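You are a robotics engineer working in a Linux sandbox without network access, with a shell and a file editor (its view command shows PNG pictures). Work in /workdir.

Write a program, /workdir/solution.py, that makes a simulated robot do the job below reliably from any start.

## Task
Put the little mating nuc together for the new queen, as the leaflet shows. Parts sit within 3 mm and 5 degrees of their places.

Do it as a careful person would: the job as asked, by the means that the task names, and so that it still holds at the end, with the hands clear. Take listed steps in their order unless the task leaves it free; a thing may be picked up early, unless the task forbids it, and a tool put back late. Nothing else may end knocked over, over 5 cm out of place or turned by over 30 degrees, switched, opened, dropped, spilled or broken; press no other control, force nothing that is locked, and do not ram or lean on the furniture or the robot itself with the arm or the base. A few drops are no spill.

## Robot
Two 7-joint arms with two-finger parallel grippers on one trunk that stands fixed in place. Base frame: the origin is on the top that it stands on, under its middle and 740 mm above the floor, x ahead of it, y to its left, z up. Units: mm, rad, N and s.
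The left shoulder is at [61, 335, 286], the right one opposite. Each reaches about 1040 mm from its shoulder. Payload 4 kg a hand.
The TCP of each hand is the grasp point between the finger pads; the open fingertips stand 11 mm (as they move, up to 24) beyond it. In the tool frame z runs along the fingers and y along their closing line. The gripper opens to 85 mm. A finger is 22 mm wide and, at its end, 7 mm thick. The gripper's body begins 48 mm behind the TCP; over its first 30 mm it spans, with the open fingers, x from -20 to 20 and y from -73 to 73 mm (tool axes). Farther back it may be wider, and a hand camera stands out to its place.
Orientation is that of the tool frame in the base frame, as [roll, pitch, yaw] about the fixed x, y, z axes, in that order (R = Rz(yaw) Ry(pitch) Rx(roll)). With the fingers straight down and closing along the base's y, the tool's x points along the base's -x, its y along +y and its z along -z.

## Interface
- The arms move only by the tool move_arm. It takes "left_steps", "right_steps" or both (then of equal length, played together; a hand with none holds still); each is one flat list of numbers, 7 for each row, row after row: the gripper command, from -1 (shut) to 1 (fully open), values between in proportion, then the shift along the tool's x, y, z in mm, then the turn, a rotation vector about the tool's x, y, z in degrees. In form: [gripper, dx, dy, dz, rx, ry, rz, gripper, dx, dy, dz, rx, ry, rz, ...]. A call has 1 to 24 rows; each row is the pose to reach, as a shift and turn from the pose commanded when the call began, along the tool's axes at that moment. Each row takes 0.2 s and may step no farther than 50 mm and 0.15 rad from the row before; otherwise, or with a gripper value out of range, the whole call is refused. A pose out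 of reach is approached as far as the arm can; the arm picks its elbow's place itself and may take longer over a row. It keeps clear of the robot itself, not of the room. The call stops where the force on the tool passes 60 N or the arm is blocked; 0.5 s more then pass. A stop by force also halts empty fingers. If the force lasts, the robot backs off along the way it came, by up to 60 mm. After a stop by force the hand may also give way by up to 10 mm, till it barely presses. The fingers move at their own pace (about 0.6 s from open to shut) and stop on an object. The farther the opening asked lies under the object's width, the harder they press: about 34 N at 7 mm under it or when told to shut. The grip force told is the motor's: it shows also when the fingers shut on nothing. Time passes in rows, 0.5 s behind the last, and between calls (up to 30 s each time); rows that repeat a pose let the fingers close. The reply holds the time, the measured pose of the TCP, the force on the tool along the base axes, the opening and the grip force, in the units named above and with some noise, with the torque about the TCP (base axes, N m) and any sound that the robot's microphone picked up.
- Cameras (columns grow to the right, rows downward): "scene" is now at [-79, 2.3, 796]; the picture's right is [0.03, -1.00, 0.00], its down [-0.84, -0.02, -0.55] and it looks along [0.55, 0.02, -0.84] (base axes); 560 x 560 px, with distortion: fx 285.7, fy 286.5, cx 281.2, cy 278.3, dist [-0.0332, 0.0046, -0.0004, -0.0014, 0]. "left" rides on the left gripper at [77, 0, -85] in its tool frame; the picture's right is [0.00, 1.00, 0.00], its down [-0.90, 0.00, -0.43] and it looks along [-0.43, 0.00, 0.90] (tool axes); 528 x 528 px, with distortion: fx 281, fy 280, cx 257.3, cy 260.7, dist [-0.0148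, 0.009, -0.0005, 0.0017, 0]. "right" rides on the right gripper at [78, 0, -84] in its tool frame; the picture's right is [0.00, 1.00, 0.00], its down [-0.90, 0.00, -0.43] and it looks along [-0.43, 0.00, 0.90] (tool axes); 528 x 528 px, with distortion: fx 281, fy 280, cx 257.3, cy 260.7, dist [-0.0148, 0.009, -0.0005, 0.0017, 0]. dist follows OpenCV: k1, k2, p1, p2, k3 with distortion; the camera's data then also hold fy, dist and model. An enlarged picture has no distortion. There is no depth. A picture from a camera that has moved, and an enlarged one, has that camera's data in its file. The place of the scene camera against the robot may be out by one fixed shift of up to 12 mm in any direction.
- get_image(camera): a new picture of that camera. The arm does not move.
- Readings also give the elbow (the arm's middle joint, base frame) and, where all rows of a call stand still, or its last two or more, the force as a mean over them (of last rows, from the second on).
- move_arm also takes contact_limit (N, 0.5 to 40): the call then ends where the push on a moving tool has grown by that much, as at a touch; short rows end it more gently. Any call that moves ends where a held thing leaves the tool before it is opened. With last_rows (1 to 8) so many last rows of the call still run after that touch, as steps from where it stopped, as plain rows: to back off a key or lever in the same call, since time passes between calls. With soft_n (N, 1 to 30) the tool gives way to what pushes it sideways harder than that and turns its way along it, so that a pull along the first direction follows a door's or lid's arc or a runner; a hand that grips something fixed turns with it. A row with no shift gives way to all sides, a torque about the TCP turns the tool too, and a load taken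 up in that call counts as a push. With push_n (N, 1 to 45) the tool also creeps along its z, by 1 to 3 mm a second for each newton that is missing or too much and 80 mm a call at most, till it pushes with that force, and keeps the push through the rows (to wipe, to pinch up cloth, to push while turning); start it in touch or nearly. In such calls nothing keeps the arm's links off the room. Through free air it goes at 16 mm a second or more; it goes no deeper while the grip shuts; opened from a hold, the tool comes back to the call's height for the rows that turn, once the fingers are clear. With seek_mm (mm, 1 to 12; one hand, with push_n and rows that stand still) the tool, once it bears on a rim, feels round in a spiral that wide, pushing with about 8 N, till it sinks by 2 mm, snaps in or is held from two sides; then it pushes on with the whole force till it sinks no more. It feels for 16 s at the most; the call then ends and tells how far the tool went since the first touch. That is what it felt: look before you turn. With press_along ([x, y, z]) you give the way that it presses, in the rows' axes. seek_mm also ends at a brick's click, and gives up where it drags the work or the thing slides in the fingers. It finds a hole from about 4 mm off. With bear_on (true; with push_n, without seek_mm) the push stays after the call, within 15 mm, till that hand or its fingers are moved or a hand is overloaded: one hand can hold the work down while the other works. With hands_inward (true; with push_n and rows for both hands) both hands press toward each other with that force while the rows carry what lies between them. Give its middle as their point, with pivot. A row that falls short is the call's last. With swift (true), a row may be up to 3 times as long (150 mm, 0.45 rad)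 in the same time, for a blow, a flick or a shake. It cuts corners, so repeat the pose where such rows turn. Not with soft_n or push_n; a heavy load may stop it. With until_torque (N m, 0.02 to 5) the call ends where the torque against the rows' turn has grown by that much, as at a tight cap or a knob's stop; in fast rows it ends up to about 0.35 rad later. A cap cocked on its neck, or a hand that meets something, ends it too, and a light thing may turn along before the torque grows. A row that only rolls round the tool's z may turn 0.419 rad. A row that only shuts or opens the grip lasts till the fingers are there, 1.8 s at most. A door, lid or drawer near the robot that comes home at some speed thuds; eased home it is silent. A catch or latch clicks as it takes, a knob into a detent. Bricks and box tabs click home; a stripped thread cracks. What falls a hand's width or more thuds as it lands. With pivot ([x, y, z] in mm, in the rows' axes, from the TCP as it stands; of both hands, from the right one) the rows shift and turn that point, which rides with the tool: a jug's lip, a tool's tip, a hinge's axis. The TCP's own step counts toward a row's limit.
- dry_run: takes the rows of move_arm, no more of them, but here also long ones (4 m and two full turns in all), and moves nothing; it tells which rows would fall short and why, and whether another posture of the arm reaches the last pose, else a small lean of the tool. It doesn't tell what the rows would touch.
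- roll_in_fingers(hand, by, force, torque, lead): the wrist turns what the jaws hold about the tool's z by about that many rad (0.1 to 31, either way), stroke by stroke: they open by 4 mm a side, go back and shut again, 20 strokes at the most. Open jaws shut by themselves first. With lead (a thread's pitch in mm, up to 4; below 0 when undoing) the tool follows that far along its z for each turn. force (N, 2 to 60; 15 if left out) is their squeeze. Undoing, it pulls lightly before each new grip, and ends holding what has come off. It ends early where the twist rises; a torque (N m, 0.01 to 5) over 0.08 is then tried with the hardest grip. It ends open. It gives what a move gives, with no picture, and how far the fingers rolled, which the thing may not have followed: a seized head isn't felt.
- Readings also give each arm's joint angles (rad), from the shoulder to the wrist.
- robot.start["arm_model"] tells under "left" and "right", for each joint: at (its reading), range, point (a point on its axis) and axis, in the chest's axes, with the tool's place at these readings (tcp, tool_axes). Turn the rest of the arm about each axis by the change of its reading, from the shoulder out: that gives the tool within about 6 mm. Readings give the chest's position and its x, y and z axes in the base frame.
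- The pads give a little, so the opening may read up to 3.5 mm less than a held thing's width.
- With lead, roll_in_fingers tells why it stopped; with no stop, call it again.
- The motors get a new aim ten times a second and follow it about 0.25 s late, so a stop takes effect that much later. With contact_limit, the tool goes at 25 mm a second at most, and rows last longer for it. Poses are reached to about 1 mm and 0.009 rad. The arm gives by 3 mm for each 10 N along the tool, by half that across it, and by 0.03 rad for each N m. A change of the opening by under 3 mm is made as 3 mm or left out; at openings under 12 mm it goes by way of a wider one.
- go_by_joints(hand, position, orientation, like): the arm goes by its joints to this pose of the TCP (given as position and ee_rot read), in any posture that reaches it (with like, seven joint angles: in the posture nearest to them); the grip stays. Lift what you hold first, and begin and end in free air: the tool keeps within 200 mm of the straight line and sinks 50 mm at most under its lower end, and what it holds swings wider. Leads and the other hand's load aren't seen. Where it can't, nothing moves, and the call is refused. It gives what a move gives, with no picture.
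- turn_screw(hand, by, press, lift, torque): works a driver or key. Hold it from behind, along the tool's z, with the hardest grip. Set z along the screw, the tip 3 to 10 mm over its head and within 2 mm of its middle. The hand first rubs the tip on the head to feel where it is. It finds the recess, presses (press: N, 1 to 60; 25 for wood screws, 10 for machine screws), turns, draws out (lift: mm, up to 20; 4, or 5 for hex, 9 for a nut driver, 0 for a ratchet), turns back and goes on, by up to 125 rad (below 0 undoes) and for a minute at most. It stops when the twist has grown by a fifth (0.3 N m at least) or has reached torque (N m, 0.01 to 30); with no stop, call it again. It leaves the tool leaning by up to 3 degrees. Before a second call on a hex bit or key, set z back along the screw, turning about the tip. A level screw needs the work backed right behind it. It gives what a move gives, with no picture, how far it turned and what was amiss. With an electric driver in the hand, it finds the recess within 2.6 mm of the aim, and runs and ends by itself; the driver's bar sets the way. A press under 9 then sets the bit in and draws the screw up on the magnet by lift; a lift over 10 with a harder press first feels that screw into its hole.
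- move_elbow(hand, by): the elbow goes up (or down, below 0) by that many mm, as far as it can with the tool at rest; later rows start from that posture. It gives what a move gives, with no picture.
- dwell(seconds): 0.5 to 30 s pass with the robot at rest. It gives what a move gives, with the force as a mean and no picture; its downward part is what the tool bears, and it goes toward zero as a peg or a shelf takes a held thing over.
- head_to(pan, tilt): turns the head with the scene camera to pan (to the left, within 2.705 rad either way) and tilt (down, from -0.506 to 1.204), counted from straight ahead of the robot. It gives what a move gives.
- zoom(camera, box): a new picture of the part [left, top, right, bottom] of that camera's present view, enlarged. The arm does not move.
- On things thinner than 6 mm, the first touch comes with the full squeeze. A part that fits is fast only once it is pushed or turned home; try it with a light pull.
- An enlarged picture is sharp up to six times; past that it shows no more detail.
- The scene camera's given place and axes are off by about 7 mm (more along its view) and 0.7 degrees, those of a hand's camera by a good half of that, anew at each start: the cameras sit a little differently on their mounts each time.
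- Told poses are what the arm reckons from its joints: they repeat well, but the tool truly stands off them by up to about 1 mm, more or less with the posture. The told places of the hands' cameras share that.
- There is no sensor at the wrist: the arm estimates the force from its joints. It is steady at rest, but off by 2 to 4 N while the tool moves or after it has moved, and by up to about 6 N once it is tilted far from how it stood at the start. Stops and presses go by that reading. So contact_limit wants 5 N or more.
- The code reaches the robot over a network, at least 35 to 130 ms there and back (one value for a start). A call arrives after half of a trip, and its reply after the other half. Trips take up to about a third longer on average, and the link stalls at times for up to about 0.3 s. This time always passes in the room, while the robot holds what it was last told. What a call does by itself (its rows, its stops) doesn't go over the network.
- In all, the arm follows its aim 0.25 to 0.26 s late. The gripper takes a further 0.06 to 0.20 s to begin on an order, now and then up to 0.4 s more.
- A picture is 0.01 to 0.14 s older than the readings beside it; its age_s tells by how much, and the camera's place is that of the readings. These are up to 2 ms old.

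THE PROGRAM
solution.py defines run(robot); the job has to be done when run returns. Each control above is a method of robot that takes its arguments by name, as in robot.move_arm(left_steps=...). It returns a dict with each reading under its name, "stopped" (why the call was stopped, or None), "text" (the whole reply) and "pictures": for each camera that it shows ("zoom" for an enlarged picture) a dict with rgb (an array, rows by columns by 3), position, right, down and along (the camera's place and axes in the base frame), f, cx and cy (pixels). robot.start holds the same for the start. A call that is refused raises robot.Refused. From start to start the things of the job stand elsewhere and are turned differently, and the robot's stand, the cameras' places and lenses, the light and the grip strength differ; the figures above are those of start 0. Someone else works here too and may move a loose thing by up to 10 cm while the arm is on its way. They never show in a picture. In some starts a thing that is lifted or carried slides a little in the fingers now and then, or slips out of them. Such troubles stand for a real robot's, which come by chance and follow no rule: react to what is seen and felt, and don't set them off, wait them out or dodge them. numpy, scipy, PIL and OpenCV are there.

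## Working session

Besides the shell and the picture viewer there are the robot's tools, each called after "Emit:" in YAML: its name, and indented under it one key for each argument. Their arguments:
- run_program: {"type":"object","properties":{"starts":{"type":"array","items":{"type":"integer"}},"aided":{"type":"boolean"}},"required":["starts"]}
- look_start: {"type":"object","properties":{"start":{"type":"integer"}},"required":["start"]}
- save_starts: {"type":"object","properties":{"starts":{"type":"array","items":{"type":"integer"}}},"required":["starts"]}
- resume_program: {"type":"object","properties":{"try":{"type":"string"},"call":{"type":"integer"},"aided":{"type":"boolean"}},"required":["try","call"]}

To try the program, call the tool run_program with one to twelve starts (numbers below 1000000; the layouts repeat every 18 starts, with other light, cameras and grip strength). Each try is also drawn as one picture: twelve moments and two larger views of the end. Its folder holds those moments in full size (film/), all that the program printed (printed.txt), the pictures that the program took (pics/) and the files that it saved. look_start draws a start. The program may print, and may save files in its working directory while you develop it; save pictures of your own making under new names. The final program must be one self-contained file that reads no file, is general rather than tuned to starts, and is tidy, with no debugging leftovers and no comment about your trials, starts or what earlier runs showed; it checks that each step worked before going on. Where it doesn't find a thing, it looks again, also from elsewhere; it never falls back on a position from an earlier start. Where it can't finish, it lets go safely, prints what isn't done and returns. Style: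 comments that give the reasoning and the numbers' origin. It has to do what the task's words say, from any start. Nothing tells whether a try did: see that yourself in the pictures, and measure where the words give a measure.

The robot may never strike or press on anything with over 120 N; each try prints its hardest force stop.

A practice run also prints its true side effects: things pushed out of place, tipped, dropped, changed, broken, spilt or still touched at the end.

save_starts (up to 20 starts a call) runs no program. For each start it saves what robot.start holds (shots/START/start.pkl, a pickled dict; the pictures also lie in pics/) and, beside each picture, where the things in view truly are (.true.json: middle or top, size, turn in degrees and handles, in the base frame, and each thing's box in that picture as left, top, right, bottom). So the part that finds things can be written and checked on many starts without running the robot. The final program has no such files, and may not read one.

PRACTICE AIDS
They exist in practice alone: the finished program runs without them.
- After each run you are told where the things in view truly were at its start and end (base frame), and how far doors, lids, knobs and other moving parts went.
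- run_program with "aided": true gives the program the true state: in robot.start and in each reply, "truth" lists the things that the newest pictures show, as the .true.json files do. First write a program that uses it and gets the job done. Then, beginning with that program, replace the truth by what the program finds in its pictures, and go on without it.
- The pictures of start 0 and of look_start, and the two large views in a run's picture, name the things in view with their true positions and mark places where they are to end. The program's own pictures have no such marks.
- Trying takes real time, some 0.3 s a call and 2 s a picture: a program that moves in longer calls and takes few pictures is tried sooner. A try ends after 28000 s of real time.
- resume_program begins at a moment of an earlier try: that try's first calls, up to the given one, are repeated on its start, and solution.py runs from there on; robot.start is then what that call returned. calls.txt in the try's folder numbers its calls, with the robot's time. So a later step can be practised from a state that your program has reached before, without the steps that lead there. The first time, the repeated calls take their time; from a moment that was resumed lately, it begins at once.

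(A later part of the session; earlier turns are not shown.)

```bash
cd /workdir && cat src/d_find.py src/e_arm.py src/f_grips.py
```

```text
# ---------------------------------------------------------------- searching pictures for a shape

def painted(view, things):
    """What these things and the robot put into every second pixel of a picture: distances and colour numbers."""
    rays = view.rays(np.stack(np.meshgrid(*(np.arange(0, n, 2) for n in view.size)), -1)).astype(np.float32)
    depth, colour = np.full(rays.shape[:2], np.inf, np.float32), np.full(rays.shape[:2], -1)
    for thing in [t for t in things if not t.shape.clear] + view.grippers():
        T = thing.place(view.tools)
        eye = apply(inv(T), view.T[:3, 3])
        for solid in thing.shape.solids:
            pixels = view.project(apply(T, solid.corners))[0] / 2
            (x0, y0), (x1, y1) = np.clip([pixels.min(0), pixels.max(0) + 2], 0, 9999).astype(int)
            rate = rays[y0:y1, x0:x1] @ (T[:3, :3] @ solid.normals.T).astype(np.float32) + 1e-9
            cross = (solid.offsets - solid.normals @ eye).astype(np.float32) / rate
            enter = np.where(rate < 0, cross, 0).max(-1)
            hit = (enter < np.where(rate > 0, cross, np.inf).min(-1)) & (enter < depth[y0:y1, x0:x1])
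            depth[y0:y1, x0:x1][hit] = enter[hit]
            colour[y0:y1, x0:x1][hit] = COLOUR_NUMBER.get(solid.colour, -1)
    for *centre, radius in () if view.balls is None else view.balls:
        way = centre - view.T[:3, 3]
        depth[rays @ way > np.sqrt(max(way @ way - radius ** 2, 0))] = 0
    return rays, depth, colour


class Clues:
    """How much each pixel of a picture speaks for or against a shape's colours, given the things already known."""

    def __init__(self, view, shape, known):
        self.view, self.shape = view, shape
        self.rays, self.depth, colour = painted(view, known)
        tints = view.tints()[::2, ::2]
        explained = np.where(colour == COLOUR_NUMBER["paper"], 1, likeness(tints, colour) * (colour >= 0))
        explained = cv2.dilate(explained.astype(np.float32), np.ones((2, 2)))
        self.colours, self.layer = np.unique(shape.spots[1], return_inverse=True)
        like = np.stack([likeness(tints, c) for c in self.colours])
        self.gain, self.loss = like * (1 - 0.9 * explained) * (self.depth > 100), 0.5 * (1 - like)
        self.any_gain = self.gain.max(0)

    def cells(self, pixels):
        x, y = np.moveaxis(np.clip(pixels / 2 + 0.5, 0, np.array(self.depth.shape[::-1]) - 1).astype(int), -1, 0)
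        return y, x

    def scores(self, R, p):
        """For many poses at once: the share of the shape's picture with the right colour, less that with a wrong one.
        Where the colour goes on beyond the outline, it belongs to something larger and counts less."""
        view, (points, _, shares) = self.view, self.shape.spots
        eye = view.T[:3, 3]
        way = np.einsum("nij,ni->nj", R, eye - p) - self.shape.middle
        world = points @ R.transpose(0, 2, 1) + p[:, None]
        pixels = view.project(world)[0]
        y, x = self.cells(pixels)
        open_ = view.contains(pixels) & (np.linalg.norm(world - eye, axis=2) < self.depth[y, x] + 8)
        weight = shares[np.argmax(way @ DIRECTIONS.T, 1)] * open_
        rim = view.project(self.shape.hull @ R.transpose(0, 2, 1) + p[:, None])[0]
        rim = rim[np.arange(len(p))[:, None], np.argmax(rim @ COMPASS.T, 1)]
        around = np.concatenate([rim, (rim + np.roll(rim, 1, 1)) / 2], 1)
        around += unit(around - around.mean(1, keepdims=True)) * (2 + 6 * view.f / np.linalg.norm(way, axis=1))[:, None, None]
        beyond = self.any_gain[self.cells(around)].mean(1)
        return (np.sum(weight * self.gain[self.layer, y, x], 1) * (1 - beyond)
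                - np.sum(weight * self.loss[self.layer, y, x], 1))

    def guesses(self, R, heights):
        """Places for the shape in these turns and at these heights that put a spot of it on a pixel of its colour."""
        points, _, shares = self.shape.spots
        spot = RANDOM.choice(len(points), len(R), p=shares.sum(0, float) / shares.sum(dtype=float))
        rays = np.zeros((len(R), 3))
        for layer, gain in enumerate(self.gain):
            chance = (cv2.blur(gain, (2, 2)) ** 3 * (self.rays[..., 2] < -0.25)).ravel().astype(float) + 1e-12
            some = self.layer[spot] == layer
            rays[some] = self.rays.reshape(-1, 3)[RANDOM.choice(len(chance), some.sum(), p=chance / chance.sum())]
        lever, eye = np.einsum("nij,nj->ni", R, points[spot]), self.view.T[:3, 3]
        return eye + rays * ((heights + lever[:, 2] - eye[2]) / np.minimum(rays[:, 2], -0.1))[:, None] - lever


COMPASS = np.array([(np.cos(a), np.sin(a)) for a in np.arange(8) * np.pi / 4])


def search(shape, views, known, stands_on=None, near=None, around=130, wanted=6):
    """The likeliest rough poses of a shape: upright on a top of a given height, or else in any turn.

    Guesses from the pixels of its colours climb in random steps; a guess that lies flat on the mat stays flat.
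    """
    clues = [Clues(view, shape, known) for view in views]

    def lowest(R):
        return (shape.hull @ R.transpose(0, 2, 1))[..., 2].min(1)

    def score(R, p):
        middle = p + R @ shape.middle
        fair = (p[:, 2] + lowest(R) > -3) & (np.abs(middle[:, :2] - (450, 0)) < (550, 800)).all(1)  # within reach
        if near is not None:
            fair &= np.linalg.norm(middle[:, :2] - near[:2], axis=1) < around + shape.radius
        return np.where(fair, sum(c.scores(R, p) for c in clues), -9)

    def distinct(R, p, scores, count, mm, degrees):
        middles, taken, free = p + R @ shape.middle, [], np.ones(len(p), bool)
        while len(taken) < count and free.any():
            i = np.flatnonzero(free)[scores[free].argmax()]
            taken.append(i)
            free &= ((np.linalg.norm(middles - middles[i], axis=1) > mm)
                     | (np.sum(R * R[i], (1, 2)) < 1 + 2 * np.cos(np.radians(degrees))))
        return np.array(taken)

    count = 4000
    kind = RANDOM.integers(0, 3 if stands_on is None else 1, count)  # upright, lying, or anyhow
    R = np.where((kind == 1)[:, None, None], shape.rests[RANDOM.integers(0, len(shape.rests), count)], np.eye(3))
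    R = Rotation.from_euler("z", RANDOM.uniform(0, 2 * np.pi, (count, 1))).as_matrix() @ R
    flat = kind < 2
    R[~flat] = Rotation.random(np.sum(~flat), RANDOM).as_matrix()
    flat &= (RANDOM.random(count) < 0.7) | (stands_on is not None)
    heights = (MAT if stands_on is None else stands_on) + ~flat * 110 * RANDOM.random(count) ** 3 - lowest(R)
    p = np.vstack([c.guesses(R[k], heights[k]) for c, k in zip(clues, np.array_split(np.arange(count), len(clues)))])
    scores = score(R, p)
    for keep, size in zip((100, 80, 60, 50, 40, 30, 24, 20, 16, 14, 12, 12), np.geomspace(0.3, 0.02, 12)):
        best = distinct(R, p, scores, keep, 0.4 * shape.radius, 35)
        parents = np.repeat(best, 800 // keep)
        R, p, flat = R[parents], p[parents], flat[parents]
        steps = RANDOM.normal(0, size, (len(p), 6)) * RANDOM.uniform(0.2, 1.3, (len(p), 2)).repeat(3, 1)
        steps[flat, 2:5], steps[::800 // keep] = 0, 0
        middles = p + R @ shape.middle + steps[:, :3] * 0.7 * shape.radius
        R = Rotation.from_rotvec(1.5 * steps[:, 3:]).as_matrix() @ R
        p = middles - R @ shape.middle
        scores = score(R, p)
    return [pose(p[i], R[i]) for i in distinct(R, p, scores, wanted, 0.4 * shape.radius, 35)]


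def balance(view, things=()):
    """Learn a camera's colour cast from the mat: from where it is known to lie, else from the commonest dark grey."""
    rays, _, colour = painted(view, things)
    tints = view.tints()[::2, ::2]
    if things:
        tints = tints[colour == COLOUR_NUMBER["mat"]]
    else:
        ground = view.T[:2, 3] + rays[..., :2] * (view.T[2, 3] / np.maximum(-rays[..., 2:], 0.01))
        tints = tints[(np.abs(ground - (500, 0)) < (250, 400)).all(-1)]
    tints = tints[(np.abs(tints - (0, 0, 4.5)) < (0.15, 0.15, 0.4)).all(1), :2]
    if len(tints) > 200:
        some = tints[::len(tints) // 200]
        close = np.linalg.norm(some[:, None] - some, axis=2) < 0.025
        view.camera.cast[:2] += some[close[close.sum(1).argmax()]].mean(0)


def search_board(view):
    """The two ways round in which the board's rectangle covers the most grey mat and the least bare wood."""
    best = -np.inf, None
    grid = np.stack([*np.meshgrid(np.arange(-800, 800, 5), np.arange(-600, 600, 5)), np.full((240, 320), MAT)], -1)
    middle = shift(450)
    tints = view.tints(view.project(apply(middle, grid))[0])
    evidence = (likeness(tints, COLOUR_NUMBER["mat"]) - (tints[..., 0] - tints[..., 1] > 0.35)).astype(np.float32)
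    for degrees in range(180):
        T = turn(EZ, degrees)
        turned = sample(evidence, (apply(T, grid)[..., :2] - grid[0, 0, :2]) / 5)
        cover = cv2.blur(turned, (846 // 5, 306 // 5), borderType=cv2.BORDER_CONSTANT)
        if cover.max() > best[0]:
            best = cover.max(), middle @ T @ shift(*grid.reshape(-1, 3)[cover.argmax(), :2])
    return [best[1], best[1] @ turn(EZ, 180)]


def gap_between(thing, others):
    """The narrowest gap from a resting thing to the others and the table; below 0 where it would reach into one."""
    points = apply(thing.T, thing.shape.probes)
    gaps = [points[:, 2].min()]
    for other in others:
        if other is not thing and other.holder is not thing and not other.held:
            T = other.place()
            gaps.append(other.shape.distance(apply(inv(T), points)).min())
            gaps.append(thing.shape.distance(apply(inv(thing.T) @ T, other.shape.probes)).min())
    return min(gaps)


def standing(T, give=1.0):
    """A prior for fit: the thing stands level at this pose's height, give or take so many mm."""
    return shift(*T[:3, 3]) @ turn(EZ, heading(T)), [50, 50, give, 0.003, 0.003, 0.5]


def best_of(thing, poses, views, others, reaches=(8, 4, 2, 1.2), within=0.8, prior=None):
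    """Fit the thing from each of these poses and leave it at the best; the results as (score, pose), best first."""
    results = []
    for thing.T in poses:
        fit(views, [thing], others, reaches, prior and {thing: prior(thing.T)})
        score = agreement(views, thing, others, within)
        if prior is None:  # a resting thing neither floats nor sinks into another
            score /= 1 + (gap_between(thing, others) / (5 * within)) ** 4
        results.append((score, thing.T))
    results.sort(key=lambda result: -result[0])
    thing.T = results[0][1]
    return results


# ---------------------------------------------------------------- the arms

class Trouble(Exception):
    """A step did not work out as planned."""


def rows_between(A, B, long_way=False, mm=45, degrees=8):
    """Poses from A to B in steps that one row may make. The fingers swing the short way and roll either way."""
    across = np.cross(A[:3, 2], B[:3, 2])
    swing = unit(across) * np.arctan2(np.linalg.norm(across), A[:3, 2] @ B[:3, 2])
    roll = np.radians(heading(inv(pose(R=rot(swing)) @ A) @ B))
    if long_way:
        roll -= np.copysign(2 * np.pi, roll)
    count = int(max(apart(A, B) / mm, np.degrees(np.hypot(roll, np.linalg.norm(swing))) / degrees)) + 1
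    return [pose(A[:3, 3] + k * (B[:3, 3] - A[:3, 3]), rot(k * swing) @ A[:3, :3] @ rot(k * roll * EZ))
            for k in np.arange(1, count + 1) / count]


def raised(T, by):
    return shift(z=by) @ T


class Arm:
    """One arm: its joints' geometry, its camera, its last readings and the opening that it was last asked for."""

    def __init__(self, name, start):
        self.name, self.side = name, 1 if name == "left" else -1
        model, chest = start["arm_model"][name], pose(start["chest position"], np.transpose(start["chest axes"]))
        self.zero, self.range = np.array(model["at"]), np.array(model["range"])
        self.points, self.axes = apply(chest, model["point"]), unit(model["axis"] @ chest[:3, :3].T)
        self.tool = chest @ pose(model["tcp"], Rotation.from_matrix(np.transpose(model["tool_axes"])).as_matrix())
        self.read(start)
        self.asked, self.camera = 85, Camera(name)
        self.eye = inv(self.T) @ View(start["pictures"][name], self.camera).told

    def read(self, reply):
        position, turned, force, joints, self.opening = (
            reply[f"{self.name}_{key}"] for key in ("position", "ee_rot", "force", "joint angles", "opening"))
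        self.T = pose(position, Rotation.from_euler("xyz", turned).as_matrix())
        self.force, self.q = np.array(force), np.array(joints)

    def chain(self, q):
        """The tool's pose at these joint angles, and a point and the axis of each joint."""
        R, p, points, axes = np.eye(3), np.zeros(3), [], []
        for point, axis, by in zip(self.points, self.axes, q - self.zero):
            points.append(R @ point + p)
            axes.append(R @ axis)
            R = R @ rot(axis * by)
            p = points[-1] - R @ point
        return pose(p, R) @ self.tool, np.array(points), np.array(axes)

    def balls(self, q):
        """The links as a string of balls (x, y, z, radius), from the foot to the gripper."""
        points = self.chain(q)[1]
        stations = [points[0] * (1, 1, 0), points[1], points[3], points[5], points[6]]
        centres = np.vstack([np.linspace(a, b, n) for a, b, n in zip(stations, stations[1:], (5, 8, 6, 4))])
        return np.c_[centres, np.full(len(centres), 58)]

    def might_reach(self, T):
        """A quick test: the wrist lies 310 mm behind the TCP, and the elbow lets it be 245 to 730 mm off the shoulder."""
        return 290 < np.linalg.norm(apply(T, (0, 0, -310)) - self.points[1]) < 715

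    def pulled_in(self, T):
        """The pose, drawn level toward the shoulder as far as it needs to be within reach."""
        *level, up = apply(T, (0, 0, -310)) - self.points[1]
        excess = np.linalg.norm(level) - np.sqrt(max(700 ** 2 - up ** 2, 0))
        return shift(*(-unit(level) * max(excess, 0))) @ T

    def follow(self, q, rows):
        """The joints at each row, as the arm takes the least joint motion; None if one would come near its limit."""
        course = []
        low, high = np.minimum(self.range[:, 0] + 0.15, q), np.maximum(self.range[:, 1] - 0.15, q)
        low[3] = min(0.35, q[3])  # a stretched elbow makes the other joints race
        for row in rows:
            for _ in range(2):
                T, points, axes = self.chain(q)
                J = np.vstack([np.cross(axes, T[:3, 3] - points).T / 300, axes.T])
                miss = np.append((row[:3, 3] - T[:3, 3]) / 300, cv2.Rodrigues(row[:3, :3] @ T[:3, :3].T)[0])
                step = J.T @ np.linalg.solve(J @ J.T + 1e-4 * np.eye(6), miss)
                q = q + step
                if np.abs(step).max() > 0.5:
                    return None
            if np.any(q < low - 0.02) or np.any(q > high + 0.02):
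                return None
            course.append(q)
        return course


# ---------------------------------------------------------------- ways to hold the parts, and their places in the nuc

class Grip:
    """The tool's pose in a part's frame, the width between the pads, and how much the grip is disliked."""

    def __init__(self, T, width, cost):
        self.T, self.width, self.cost = T, width, cost


def grips(anchors, closing, width, approaches, beyond, leans=(0,), cost=0.0, skews=(0,)):
    """Grips with the fingertips so far beyond an anchor, leaning about the closing line, the camera on either side.
    A skew leans the hand toward one finger, to keep it off a wall; friction holds the part askew between the pads."""
    found = []
    for anchor, approach, lean, skew, side in itertools.product(anchors, approaches, leans, skews, (1, -1)):
        y, z = side * unit(closing), apply(turn(closing, lean), approach)
        depth = beyond + width / 2 * abs(np.sin(np.radians(skew))) - fingertip(width)
        T = pose(anchor, np.c_[np.cross(y, z), y, z]) @ turn(EX, skew) @ shift(z=depth)
        found.append(Grip(T, width, cost + abs(lean) / 25 + abs(skew) / 5))
    return found


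def round_grips(anchor, width, approach, beyond, leans, cost=0.0):
    return [grip for a in np.radians(range(0, 180, 30))
            for grip in grips([anchor], (np.cos(a), np.sin(a), 0), width, [approach], beyond, leans, cost)]


SLIGHT, WIDE = (0, 12, -12, 25, -25), (0, 20, -20, 40, -40)
ANY = (0, 22, -22, 45, -45, 67, -67, 90, -90)

# The bars are held by their top 8 mm only: deeper, the fingers' links would meet the nuc's ledge or the next part.
# The costly grips serve to take up a part that lies on its side, for the other hand to take it over.
FRAME_GRIPS = (grips([(0, 0, 74)], EX, 12, [-EZ], 4, SLIGHT)
               + grips([(0, y, 74) for y in (-30, 30)], EX, 12, [-EZ], 4, WIDE, 3)
               + grips([(0, y, 39) for y in (-28, 0, 28)], EZ, 78, [EX, -EX], 2.5, SLIGHT, 4)
               + grips([(0, y, 72) for y in (-61, 61)], EZ, 12, [EX, -EX], 3, (0,), 6)
               + grips([(0, 45, 30)], EX, 8, [-EY], 4, WIDE, 4) + grips([(0, -45, 30)], EX, 8, [EY], 4, WIDE, 4)
               + grips([(0, 0, 4)], EX, 8, [EZ], 4, WIDE, 4))
EXCLUDER_GRIPS = (grips([(0, 0, 81)], EX, 12, [-EZ], 4, SLIGHT)
                  + grips([(0, y, 81) for y in (-20, 20)], EX, 12, [-EZ], 4, WIDE, 3)
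                  + grips([(2.3, y, 80) for y in (-20, 20)], EZ, 10, [-EX], 0, (0,), 6)
                  + grips([(-2.3, y, 80) for y in (-20, 20)], EZ, 10, [EX], 0, (0,), 6)
                  + grips([(0, 48, 35)], EX, 3, [-EY], 8, WIDE, 4) + grips([(0, -48, 35)], EX, 3, [EY], 8, WIDE, 4)
                  + grips([(0, 0, 5)], EX, 3, [EZ], 8, WIDE, 4))
FEEDER_GRIPS = (grips([(0, 0, 68)], EY, 12, [-EZ], 4, SLIGHT)
                + grips([(0, y, 66) for y in (-28, 28)], EX, 56, [-EZ], 6, WIDE, 4))
SLIDE_GRIPS = (grips([(0, -15.5, 67)], EX, 14, [apply(turn(EX, 10), -EZ)], 5, (0, -10, 15, 35, 55, 80))
               + grips([(0, 0, z) for z in (18, 30, 36, 42, 54)], EX, 48, [EY, -EY], 4, WIDE, 2, (0, 8, -8))
               + grips([(0, 0, 6)], EX, 48, [EZ], 8, WIDE, 2)
               + grips([(x, 0, 37) for x in (-12, 12)], EZ, 74, [EY, -EY], 3, SLIGHT, 4)
               + grips([(18, 0, 25)], EY, 3, [-EX], 8, WIDE, 2) + grips([(-18, 0, 25)], EY, 3, [EX], 8, WIDE, 2)
               + grips([(0, 0, 6)], EY, 3, [EZ], 8, WIDE, 2))
for slide_grip in SLIDE_GRIPS[:12]:  # from the knob's side, the camera sees the slide's foot and the channel
    slide_grip.cost += 3 * (slide_grip.T[0, 1] > 0)
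CROWN_GRIPS = round_grips((20, 0, 11), 15, -EZ, 5, SLIGHT[:3])
for crown_grip in CROWN_GRIPS:  # from over the near end, the camera sees three of the clear board's edges
    crown_grip.cost += 1.5 * (1 - crown_grip.T[0, 0])
PLUG_GRIPS = (round_grips((0, 0, 27), 24, -EZ, 5, (0,)) + round_grips((0, 0, 28.5), 24, -EZ, 4, (22, -22))
              + round_grips((0, 0, 31), 24, -EZ, 3.5, (42, -42), 6) + round_grips((0, 0, 6), 15, EZ, 3, ANY, 3)
              + grips([(0, 0, 16.5)], EZ, 33, [EY, -EY], 4, WIDE, 4))
CORK_GRIPS = (round_grips((0, 0, 16), 34, -EZ, 4, ANY) + round_grips((0, 0, 4), 24, EZ, 3, SLIGHT[:3], 3)
              + grips([(0, 0, 11)], EZ, 22, [EY, -EY], 4, WIDE, 4))
ROOF_GRIPS = grips([(0, 0, 44)], EY, 14, [-EZ], 6, SLIGHT)


class Part(Thing):
    """A part and what is to become of it.

    seat: its origin in the body's frame when it is in. turns: the headings in which it fits there. stops: offsets from
    the seat at which it is looked at on its way in; the second is just above where it first has to fit. nudges: the
    directions in which that fit is tight. homes: its poses in the board's racks.
    """

    def __init__(self, name, shape, grips_=(), seat=None, turns=(), stops=(), nudges=(), homes=()):
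        super().__init__(shape)
        self.name, self.grips, self.nudges, self.homes = name, grips_, nudges, homes
        self.seats = [pose(seat) @ turn(EZ, degrees) for degrees in turns]
        self.stops = [np.array(stop if np.ndim(stop) else (0, 0, stop), float) for stop in stops]
        self.round = len(turns) > 2
        self.grip = None  # by which it is held
        self.views = []  # close pictures of it where it lies now
        self.sure = False  # is its pose known well enough to reach for it?
        self.last = None  # where it was lost from sight


def list_steps():
    """The leaflet's steps in their order; within a step the order is free."""
    both, any_way = (0, 180), range(0, 360, 30)
    slides = [Part(name, shape, SLIDE_GRIPS, (x, -70.3, 8), (0,), [(0, -3, 115), 45, 32], [EY, EX],
                   [shift(rack, -115, MAT) @ turn(EZ, a) for a in both])
              for name, shape, x, rack in (("vent slide", GREEN, CHANNEL, -20), ("entrance slide", RED, -CHANNEL, -95))]
    return [
        [Part("queen excluder", EXCLUDER, EXCLUDER_GRIPS, (GROOVE, 0, 12), both, [118, 91, 76, 62], [EX, EY],
              [shift(-349, -75, MAT)])],
        [Part("feeder", FEEDER, FEEDER_GRIPS, (63.1, 0, 12), both, [118, 91, 74], [EY, EX])],
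        [Part("comb frame", FRAME, FRAME_GRIPS, (x, 0, 19), both, [110, 26, 16], [EY], [shift(rack, -75, MAT)])
         for x, rack in zip(NOTCHES, (-175, -233, -291))],
        slides,
        [Part("crown board", CROWN, CROWN_GRIPS, (0, 0, 99), (0,), [45, 12], [EY, EX],
              [shift(275, -88, 19) @ turn(EZ, a) for a in both])],
        [Part("cork", CORK, CORK_GRIPS, (FEED_HOLE, 0, 93), any_way, [45, 13], [EX, EY], [shift(118, -120, 22)]),
         Part("cell plug", PLUG, PLUG_GRIPS, (CELL_HOLE, 0, 82.5), any_way, [55, 24], [EX, EY], [shift(50, -120, 11)])],
        [Part("roof", ROOF, ROOF_GRIPS, (0, 0, 85), both, [70, 42], [EY, EX])],
    ]
```

```bash
cd /workdir && cat src/g_cell.py src/h_watch.py
```

```text
# ---------------------------------------------------------------- moving and looking

DOWN = pose(R=np.diag([-1.0, 1.0, -1.0]))  # fingers straight down


def lean(T):
    """Degrees by which a tool's fingers point off straight down."""
    return 180 - tilt(T)


def backed(T, by):
    return T @ shift(z=-by)


class Cell:
    """The robot among the things on the table: it knows where they are, moves clear of them and looks at them."""

    def __init__(self, robot):
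        self.robot = robot
        self.arms = {name: Arm(name, robot.start) for name in ("left", "right")}
        self.scene = Camera("scene")
        self.board, self.leaflet, self.body = Thing(BOARD), Thing(LEAFLET, slack=25), Part("nuc body", BODY)
        self.steps = list_steps()
        self.parts = [part for step in self.steps for part in step]
        self.mast = Thing(MAST, np.eye(4))

    def other(self, arm):
        return self.arms["left" if arm.name == "right" else "right"]

    def tools(self):
        return {name: arm.T for name, arm in self.arms.items()}

    def things(self, *but):
        """All things whose poses are known, but these."""
        return [t for t in (self.board, self.leaflet, self.body, *self.parts)
                if t.T is not None and t not in but and not (self.body in but and t.holder is self.body)]

    def load(self, arm):
        return next((part for part in self.parts if part.holder == arm.name), None)

    # ---- room

    def gap(self, T, opening, obstacles, load=None):
        """The narrowest gap, up to 40 mm, from a gripper at T and its load (a thing in the tool frame) to the table
        and the obstacles."""
        points, room = gripper_probes(round(opening))
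        if load is not None:
            points = np.vstack([points, apply(load.T, load.shape.probes)])
            room = np.append(room, np.zeros(len(load.shape.probes)))
        gap = min(40, (points @ T[2, :3] + T[2, 3] - room).min())
        for thing in obstacles:
            shape, relative = thing.shape, inv(thing.place(self.tools())) @ T
            reach = np.maximum(shape.high - shape.middle, 0) + 45 + thing.slack
            if np.any(np.abs(apply(relative, (0, 0, -50)) - shape.middle) > reach + 200):
                continue
            local = apply(relative, points)
            near = np.all(np.abs(local - shape.middle) < reach, 1)
            if near.any():
                gap = min(gap, (shape.distance(local[near]) - room[near]).min() - thing.slack)
                if gap < 15 and shape.radius < 100:  # a thin part could slip between the gripper's probes
                    gap = min(gap, gripper_shape(round(opening)).distance(apply(inv(relative), shape.probes)).min())
        return gap

    def obstacles(self, arm, *but):
        """What this arm has to keep clear of: the things, the mast and the other hand."""
        other = self.other(arm)
        return self.things(self.load(arm), *but) + [self.mast, Thing(gripper_shape(round(other.opening)), other.T)]

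    def links_clear(self, arm, q):
        mine, theirs = arm.balls(q)[6:, :3], self.other(arm).balls(self.other(arm).q)[:, :3]
        mine = np.vstack([mine, apply(arm.chain(q)[0], [(60, 0, -110), (0, 0, -90)])])
        return (np.linalg.norm(mine[:, None] - theirs, axis=2).min() > 125 and mine[:-2, 2].min() > 130
                and (self.leaflet.T is None or LEAFLET.distance(apply(inv(self.leaflet.T), mine[:-2])).min() > 70))

    def route(self, arm, goal, start=None, q=None, load=None, but=None, opening=None):
        """Rows to the goal through free air, and the joints there; None if there is no way.

        The straight way is tried first, then ways up, over and down, each with the wrist rolling either way round.
        """
        start, q, load = (arm.T, arm.q, self.load(arm)) if start is None else (start, q, load)
        obstacles, opening = self.obstacles(arm, but), min(opening or arm.asked or arm.opening, 85)
        points = gripper_probes(round(opening))[0]
        if load is not None:
            points = np.vstack([points, apply(load.T, load.shape.corners)])
        ends = (start, goal)
        lows = [apply(T, points)[:, 2].min() for T in ends]
        near = [min(12, self.gap(T, opening, obstacles, load) - 1.5) for T in ends]
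        # What isn't modelled, or has been moved unseen, is 116 mm high at most; the leaflet is 265 mm high.
        for height in (0, 135, 200, 310)[int(min(lows) < 125 and apart(start, goal) > 130):]:
            up, over = (arm.pulled_in(raised(T, height - low)) if low < height else T for T, low in zip(ends, lows))
            for long_way in (False, True):
                legs = [rows_between(start, up) + [up] if up is not start else [], rows_between(up, over, long_way),
                        [over] + rows_between(over, goal) if over is not goal else []]
                wanted = np.repeat([near[0], 12 if height else min(near), near[1]], [len(leg) for leg in legs])
                rows = sum(legs, [])
                course = arm.follow(q, rows)
                if course is None:
                    continue
                halves = [nudged(A, step_between(A, B) / 2) for A, B in zip([start] + rows, rows)]
                wanted = np.minimum(wanted, np.maximum(min(near), [min(apart(T, E) for E in ends) / 4 for T in halves]))
                if (all(self.gap(T, opening, obstacles, load) >= w for *pair, w in zip(rows, halves, wanted) for T in pair)
                        and all(self.links_clear(arm, joints) for joints in course[::-2])):
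                    return rows, course[-1]
        return None

    @contextmanager
    def imagined(self, arm, T, q):
        """For planning: as if the arm stood so."""
        real = arm.T, arm.q
        arm.T, arm.q = T, q
        try:
            yield
        finally:
            arm.T, arm.q = real

    # ---- moves

    def take_in(self, reply):
        for arm in self.arms.values():
            arm.read(reply)
            part = self.load(arm)
            if part is not None and arm.asked == 0 and arm.opening < max(part.grip.width - 5, 0.5):
                part.T, part.holder, part.last = None, None, arm.T[:3, 3]
                raise Trouble(f"the {part.name} has left the fingers")

    def play(self, arm, rows, **options):
        """Run the tool through these poses; tells why the robot stopped early, or None."""
        for first in range(0, len(rows), 20):  # 20 rows turn by less than half a turn
            moves = [inv(arm.T) @ row for row in rows[first:first + 20]]
            steps = [float(x) for M in moves for x in (arm.asked / 42.5 - 1, *M[:3, 3], *np.degrees(rotvec(M)))]
            reply = self.robot.move_arm(**{f"{arm.name}_steps": steps}, **options)
            self.take_in(reply)
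            if reply["stopped"]:
                return reply["stopped"]
        return None

    def jaws(self, arm, opening):
        arm.asked = min(opening, 85)
        self.play(arm, [arm.T])

    def shift_to(self, arm, goal, mm=0.4):
        """A short straight move, repeated against the joints' friction till the readings are at the goal."""
        for _ in range(3):
            if apart(arm.T, goal) + 1.5 * angle(arm.T, goal) < mm:
                return
            stopped = self.play(arm, rows_between(arm.T, goal, mm=25))
            if stopped:
                raise Trouble(f"the {arm.name} hand was stopped: {stopped}")

    def feel_to(self, arm, goal, force=7, mm=5):
        """A slow straight move that ends at a touch; tells whether it got there."""
        return self.play(arm, rows_between(arm.T, goal, mm=mm), contact_limit=force) is None

    def travel(self, arm, goal, rows=None):
        if rows is None:
            rows = (self.route(arm, goal) or [None])[0]
        if rows is None:
            raise Trouble(f"the {arm.name} hand has no free way")
        stopped = self.play(arm, rows)
        if stopped or apart(arm.T, goal) > 12 or angle(arm.T, goal) > 3:
            raise Trouble(f"the {arm.name} hand did not arrive: {stopped or 'it fell short'}")

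    def park(self, arm, tidy=False):
        """Put the hand out to its side, above the leaflet's height, and set its joints mid-range where need be."""
        place = shift(440, 420 * arm.side, 350)
        if apart(arm.T, place) > 20:
            roll = heading(pose(R=Rotation.align_vectors([-EZ], [arm.T[:3, 2]])[0].as_matrix()) @ arm.T @ DOWN)
            for more in (0, 60, -60, 120, -120, 180):
                goal = place @ turn(EZ, roll + more) @ DOWN
                way = self.route(arm, goal)
                if way:
                    self.travel(arm, goal, way[0])
                    break
            else:
                self.play(arm, rows_between(arm.T, arm.pulled_in(raised(arm.T, max(0, 370 - arm.T[2, 3])))))
                tidy = True
        if (tidy or np.abs(arm.q[[0, 2, 4]]).max() > 1.7 or arm.q[[1, 5]].min() < 0) and self.load(arm) is None:
            turned = Rotation.from_matrix((turn(EZ, 140) @ DOWN)[:3, :3]).as_euler("xyz")
            self.take_in(self.robot.go_by_joints(hand=arm.name, position=place[:3, 3].tolist(), orientation=turned.tolist(),
                                                 like=[-0.2 * arm.side, 0.3, 0, 1.4, 0, 1.4, 0]))
        arm.parked = arm.T, arm.q

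    # ---- looks

    def look(self, arm, target=None, radius=None):
        """A picture from a hand's camera (or with None from the scene camera), enlarged round a target if given."""
        camera = arm.camera if arm else self.scene
        first = self.robot.start["pictures"][camera.name]
        size = len(first["rgb"])
        centre, half = np.full(2, size / 2), size / 2
        if target is not None:
            T = (arm.T @ arm.eye if arm else View(first, camera).told) @ camera.mount
            *across, depth = apply(inv(T), target)
            half = np.clip(radius * first["f"] / max(depth, 1), size / 12, size / 2)
            centre = np.clip((first["cx"], first["cy"]) + first["f"] * np.array(across) / max(depth, 1), half, size - half)
        picture = self.robot.zoom(camera=camera.name, box=[*map(float, centre - half), *map(float, centre + half)])
        balls = np.vstack([a.balls(a.q)[:None if a is not arm else -4] for a in self.arms.values()])
        view = View(picture["pictures"]["zoom"], camera, None, {n: a.opening for n, a in self.arms.items()}, balls)
        if arm:
            arm.T = view.told @ inv(arm.eye)
        view.tools = self.tools()
        return view

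    def go_and_see(self, arm, points, earlier=(), slants=(35,), distances=(220, 300), subjects=(), room=15):
        """Bring the hand's camera to where it sees these points well, from another side than the earlier views."""
        target, options = (points.min(0) + points.max(0)) / 2, []
        for azimuth, slant, distance in itertools.product(range(0, 360, 30), slants, distances):
            # The target is put 13.5 degrees off the tool's axis, where the fingers hide the least around it.
            T = turn(EZ, azimuth) @ turn(EY, 13.5 - slant) @ DOWN
            sight = apply(T @ turn(EY, -13.5), EZ)
            T[:3, 3] = target - distance * sight - T[:3, :3] @ arm.eye[:3, 3]
            alike = max([unit(target - view.T[:3, 3]) @ sight for view in earlier], default=0)
            if arm.might_reach(T):
                options.append((apart(arm.T, T) / 400 + angle(arm.T, T) / 150 + 12 * max(alike - 0.65, 0)
                                + (distance - distances[0]) / 100 + abs(slant - slants[0]) / 30 + RANDOM.random() / 3, T))
        obstacles, good = self.obstacles(arm), []
        other = self.other(arm)
        for cost, T in sorted(options, key=lambda option: option[0]):
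            if len(good) < 14 and self.gap(T, arm.opening, obstacles, self.load(arm)) > room:
                hidden = covered(apply(T, arm.eye[:3, 3]), points, [t for t in obstacles if t not in subjects],
                                 self.tools(), other.balls(other.q))
                good.append((cost + 5 * hidden.mean(), T))
        for _, T in sorted(good, key=lambda option: option[0]):
            way = self.route(arm, T)
            if way:
                return self.travel(arm, T, way[0])
        raise Trouble(f"the {arm.name} hand finds no place to look from")

    def free_arm_for(self, point):
        """The empty hand that is nearer to a point; the other one makes room."""
        arm = min((a for a in self.arms.values() if self.load(a) is None),
                  key=lambda a: np.linalg.norm(a.points[1] - point) + np.linalg.norm(a.T[:3, 3] - point) / 4)
        self.park(self.other(arm))
        return arm


# ---------------------------------------------------------------- finding the things and keeping track of them

SEEN = 0.16  # agreement from which a close picture shows the thing; a wrong pose scores under 0.1


def middle_of(thing):
    return apply(thing.place(), thing.shape.middle)


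def displacement(shape, A, B):
    """How far any corner of a shape is apart between two poses."""
    return np.linalg.norm(apply(A, shape.hull) - apply(B, shape.hull), axis=1).max()


def turned_over(shape, T):
    """The pose, and those that look much like it: half turns about the middle of the shape's main solid."""
    centre = pose(shape.middle if shape.solids[0].round or shape is FRAME else shape.solids[0].corners.mean(0))
    axes = (EZ,) if shape in (BODY, CROWN, ROOF, FEEDER) else (EX, EY, EZ)
    return [T] + [T @ centre @ turn(axis, 180) @ inv(centre) for axis in axes]


class Watch(Cell):
    def survey(self):
        """Find everything, and on the way learn how the cameras sit on their mounts."""
        for arm in self.arms.values():  # nothing is known yet: up first, then aside
            self.play(arm, rows_between(arm.T, arm.pulled_in(raised(arm.T, max(0, 350 - arm.T[2, 3])))))
        for arm in sorted(self.arms.values(), key=lambda a: -a.side * a.T[1, 3]):
            self.park(arm)
        board, body = self.board, self.body
        wide = self.look(None)
        balance(wide)
        best_of(board, search_board(wide), [wide], [], (20, 10, 6), 4, standing)
        scene = self.look(None, board.T[:3, 3], 520)
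        balance(scene, [board])
        self.leaflet.T = search(LEAFLET, [scene], [board], 0, board.T[:3, 3])[0]
        body.T = search(BODY, [scene], self.things(), MAT, board.T[:3, 3], 430)[0]

        # Each hand looks at its end of the board, then at the body from two sides, which tells its camera's offset.
        views = []
        ends = sorted(apply(board.T, [(-270, -10, 30), (270, -10, 30)]), key=lambda end: -end[1])
        for arm, end in zip(self.arms.values(), ends):
            self.park(self.other(arm))
            self.go_and_see(arm, end[None], slants=(10, 25), distances=(340, 300), room=30)
            views.append(self.look(arm))
            balance(views[-1], self.things())
            for count, distance in enumerate((320, 250)):
                self.go_and_see(arm, middle_of(body)[None], views[len(views) - count:], (30, 20), (distance, 320), [body], 30)
                views.append(self.look(arm))
        best_of(board, [board.T, board.T @ turn(EZ, 180)], views, [body], (25, 12, 6, 3), 2, standing)
        poses = search(BODY, views, self.things(body), MAT, body.T[:3, 3], wanted=2)
        best_of(body, poses + turned_over(BODY, poses[0])[1:], views, self.things(), (12, 6, 3), 2, standing)
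        priors = {board: standing(board.T @ shift(z=-board.T[2, 3]), 0.3),
                  body: standing(body.T @ shift(z=MAT - body.T[2, 3]), 0.3)}
        fit(views, [board, body], self.things(), (6, 4, 2.5, 1.5, 1.5), priors, [a.camera for a in self.arms.values()])
        fit([scene], [board, body], self.things(), (25, 15, 8, 4, 3), {t: (t.T, [1e-3] * 3 + [1e-5] * 3) for t in priors},
            [self.scene])
        body.sure = agreement(views, body, self.things(), 1.5) > SEEN
        views.append(scene)
        best_of(self.leaflet, search(LEAFLET, views, self.things(self.leaflet), 0, board.T[:3, 3], wanted=2), views,
                self.things(), (30, 15, 8), 5, standing)

        # Parts that stand in their racks come first, and large parts before small: what is known misleads no search.
        for part in self.parts:
            if part.homes and self.spot(part, views, in_rack=True)[0][0] < SEEN:
                part.T = None
        for part in sorted((p for p in self.parts if p.T is None), key=lambda p: -p.shape.radius):
            if self.spot(part, views)[0][0] < SEEN / 2:
                part.T = None
        for part in self.parts:
            part.sure = part.T is not None and tilt(part.T) < 5

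    def spot(self, part, views, near=None, in_rack=False):
        """Rough poses of a part from far pictures, as (score, pose), the best first."""
        others, poses = self.things(part), [self.board.T @ home for home in part.homes]
        if in_rack:
            return best_of(part, poses, views, others, (4, 2.5), 1.5, lambda T: (T, [2] * 3 + [0.03] * 3))
        if part is self.body:
            poses = search(BODY, views, others, MAT, near, wanted=3)
            return best_of(part, poses + turned_over(BODY, poses[0])[1:], views, self.things(), (12, 6, 3), 1.5,
                           lambda T: standing(T, 5))
        return best_of(part, poses + search(part.shape, views, others, near=near), views, others, (8, 4, 2.5), 1.5)

    def inspect(self, part):
        """Look at a resting part from near and from several sides; tells whether it is there."""
        middle, part.views = middle_of(part), []
        arm = self.free_arm_for(middle)
        points = apply(part.T, part.shape.hull * 0.9 + part.shape.middle * 0.1)
        for slant in (30, 45, 45)[:2 + (part.shape in (RED, GREEN))]:  # a slide's knob may hide under it
            try:
                self.go_and_see(arm, points, part.views, (slant, 20), (240, 320), [part])
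            except Trouble:
                if not part.views:
                    raise
            part.views.append(self.look(arm, middle, part.shape.radius + 35))
        if part is self.body:
            score = best_of(part, turned_over(BODY, part.T), part.views, self.things(), prior=lambda T: standing(T, 5))
        else:
            others = self.things(part)
            best_of(part, [part.T] + search(part.shape, part.views, others, near=middle, wanted=3), part.views, others)
            score = best_of(part, turned_over(part.shape, part.T), part.views, others, (5, 2.5, 1.2, 1))
        if part.round and tilt(part.T) > 8:  # of a round part's headings, take the one with a level x axis
            part.T = pose(part.T[:3, 3], np.c_[(x := unit(np.cross(EZ, part.T[:3, 2]))), np.cross(part.T[:3, 2], x), part.T[:3, 2]])
        part.sure = score[0][0] > SEEN
        return part.sure

    def find(self, part):
        """Make sure of a resting part's pose: look where it should be, then around there, then everywhere."""
        if part.T is not None:
            if part.sure:
                return
            part.last = middle_of(part)
            if self.inspect(part):
                return
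        places = list(apply(self.board.T, [(x, y, 20) for x in (-300, 0, 300) for y in (-110, 110)]))
        for near, spots in ((part.last, [part.last] * 2), (None, places)):
            if spots[0] is None:
                continue
            if part is not self.body:
                part.T = None
            views = []
            for spot in sorted(spots, key=lambda p: p[1]):
                arm = self.free_arm_for(spot)
                try:
                    self.go_and_see(arm, np.array([(*spot[:2], 40)]), views[-1:], (20, 10, 35), (330, 380), [part], 30)
                except Trouble:
                    continue
                views.append(self.look(arm))
            if near is None:
                self.park(arm)
                views.append(self.look(None, self.board.T[:3, 3], 620))
            for score, part.T in self.spot(part, views, near)[:2] if views else ():
                if score > SEEN / 4 and self.inspect(part):
                    return
        if part is not self.body:
            part.T = None
        raise Trouble(f"the {part.name} is nowhere to be seen")

    def track(self, part, views):
        """Bring a part's pose up to date with the last of these pictures; tells whether that one shows it."""
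        start, others = part.T, self.things()
        if part.held:
            # Flat pads square and centre what they hold: it can only slide between them and turn about the closing line.
            nominal = inv(part.grip.T)
            slid = start @ inv(nominal)
            expected = pose(slid[:3, 3] * (1, 0, 1), rot(rotvec(slid) * EY)) @ nominal
            own = views[-1].camera.name == part.holder
            prior = expected, [3, 1 if own else 3, 3, 0.008, 0.05, 0.03 if part.shape is CROWN else 0.008]
        else:
            prior = standing(start, 2) if part is self.body else (start, [3, 3, 2, 0.02, 0.02, 0.1])

        def attempt(T, reaches, loose):
            part.T = T
            fit(views, [part], others, reaches, {part: (prior[0], np.multiply(prior[1], loose))})
            score = agreement(views[-1:], part, others)
            # Most of the time nothing has moved, so a pose farther off has to agree better by that much more.
            return score / (1 + min(displacement(part.shape, start, part.T), 20) / 30), score, part.T

        loose = (2, 1, 2, 1, 3, 1) if part.held else 2
        results = [attempt(start, (2, 1.2, 1), 1), attempt(start, (10, 5, 2.5, 1.5, 1), loose)]
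        if part.held and max(result[1] for result in results) < SEEN:
            pinch = shift(z=fingertip(part.grip.width) - 5)
            results += [attempt(pinch @ shift(z=dz) @ turn(EY, a) @ inv(pinch) @ start, (8, 4, 2, 1), (9, 1, 3, 1, 9, 1))
                        for a in (0, 12, -12, 25, -25, 45, -45) for dz in (0, 6)]
        _, score, T = max(results, key=lambda result: result[0])
        part.T = T if score > SEEN / 2 else start
        return score > SEEN / 2
```

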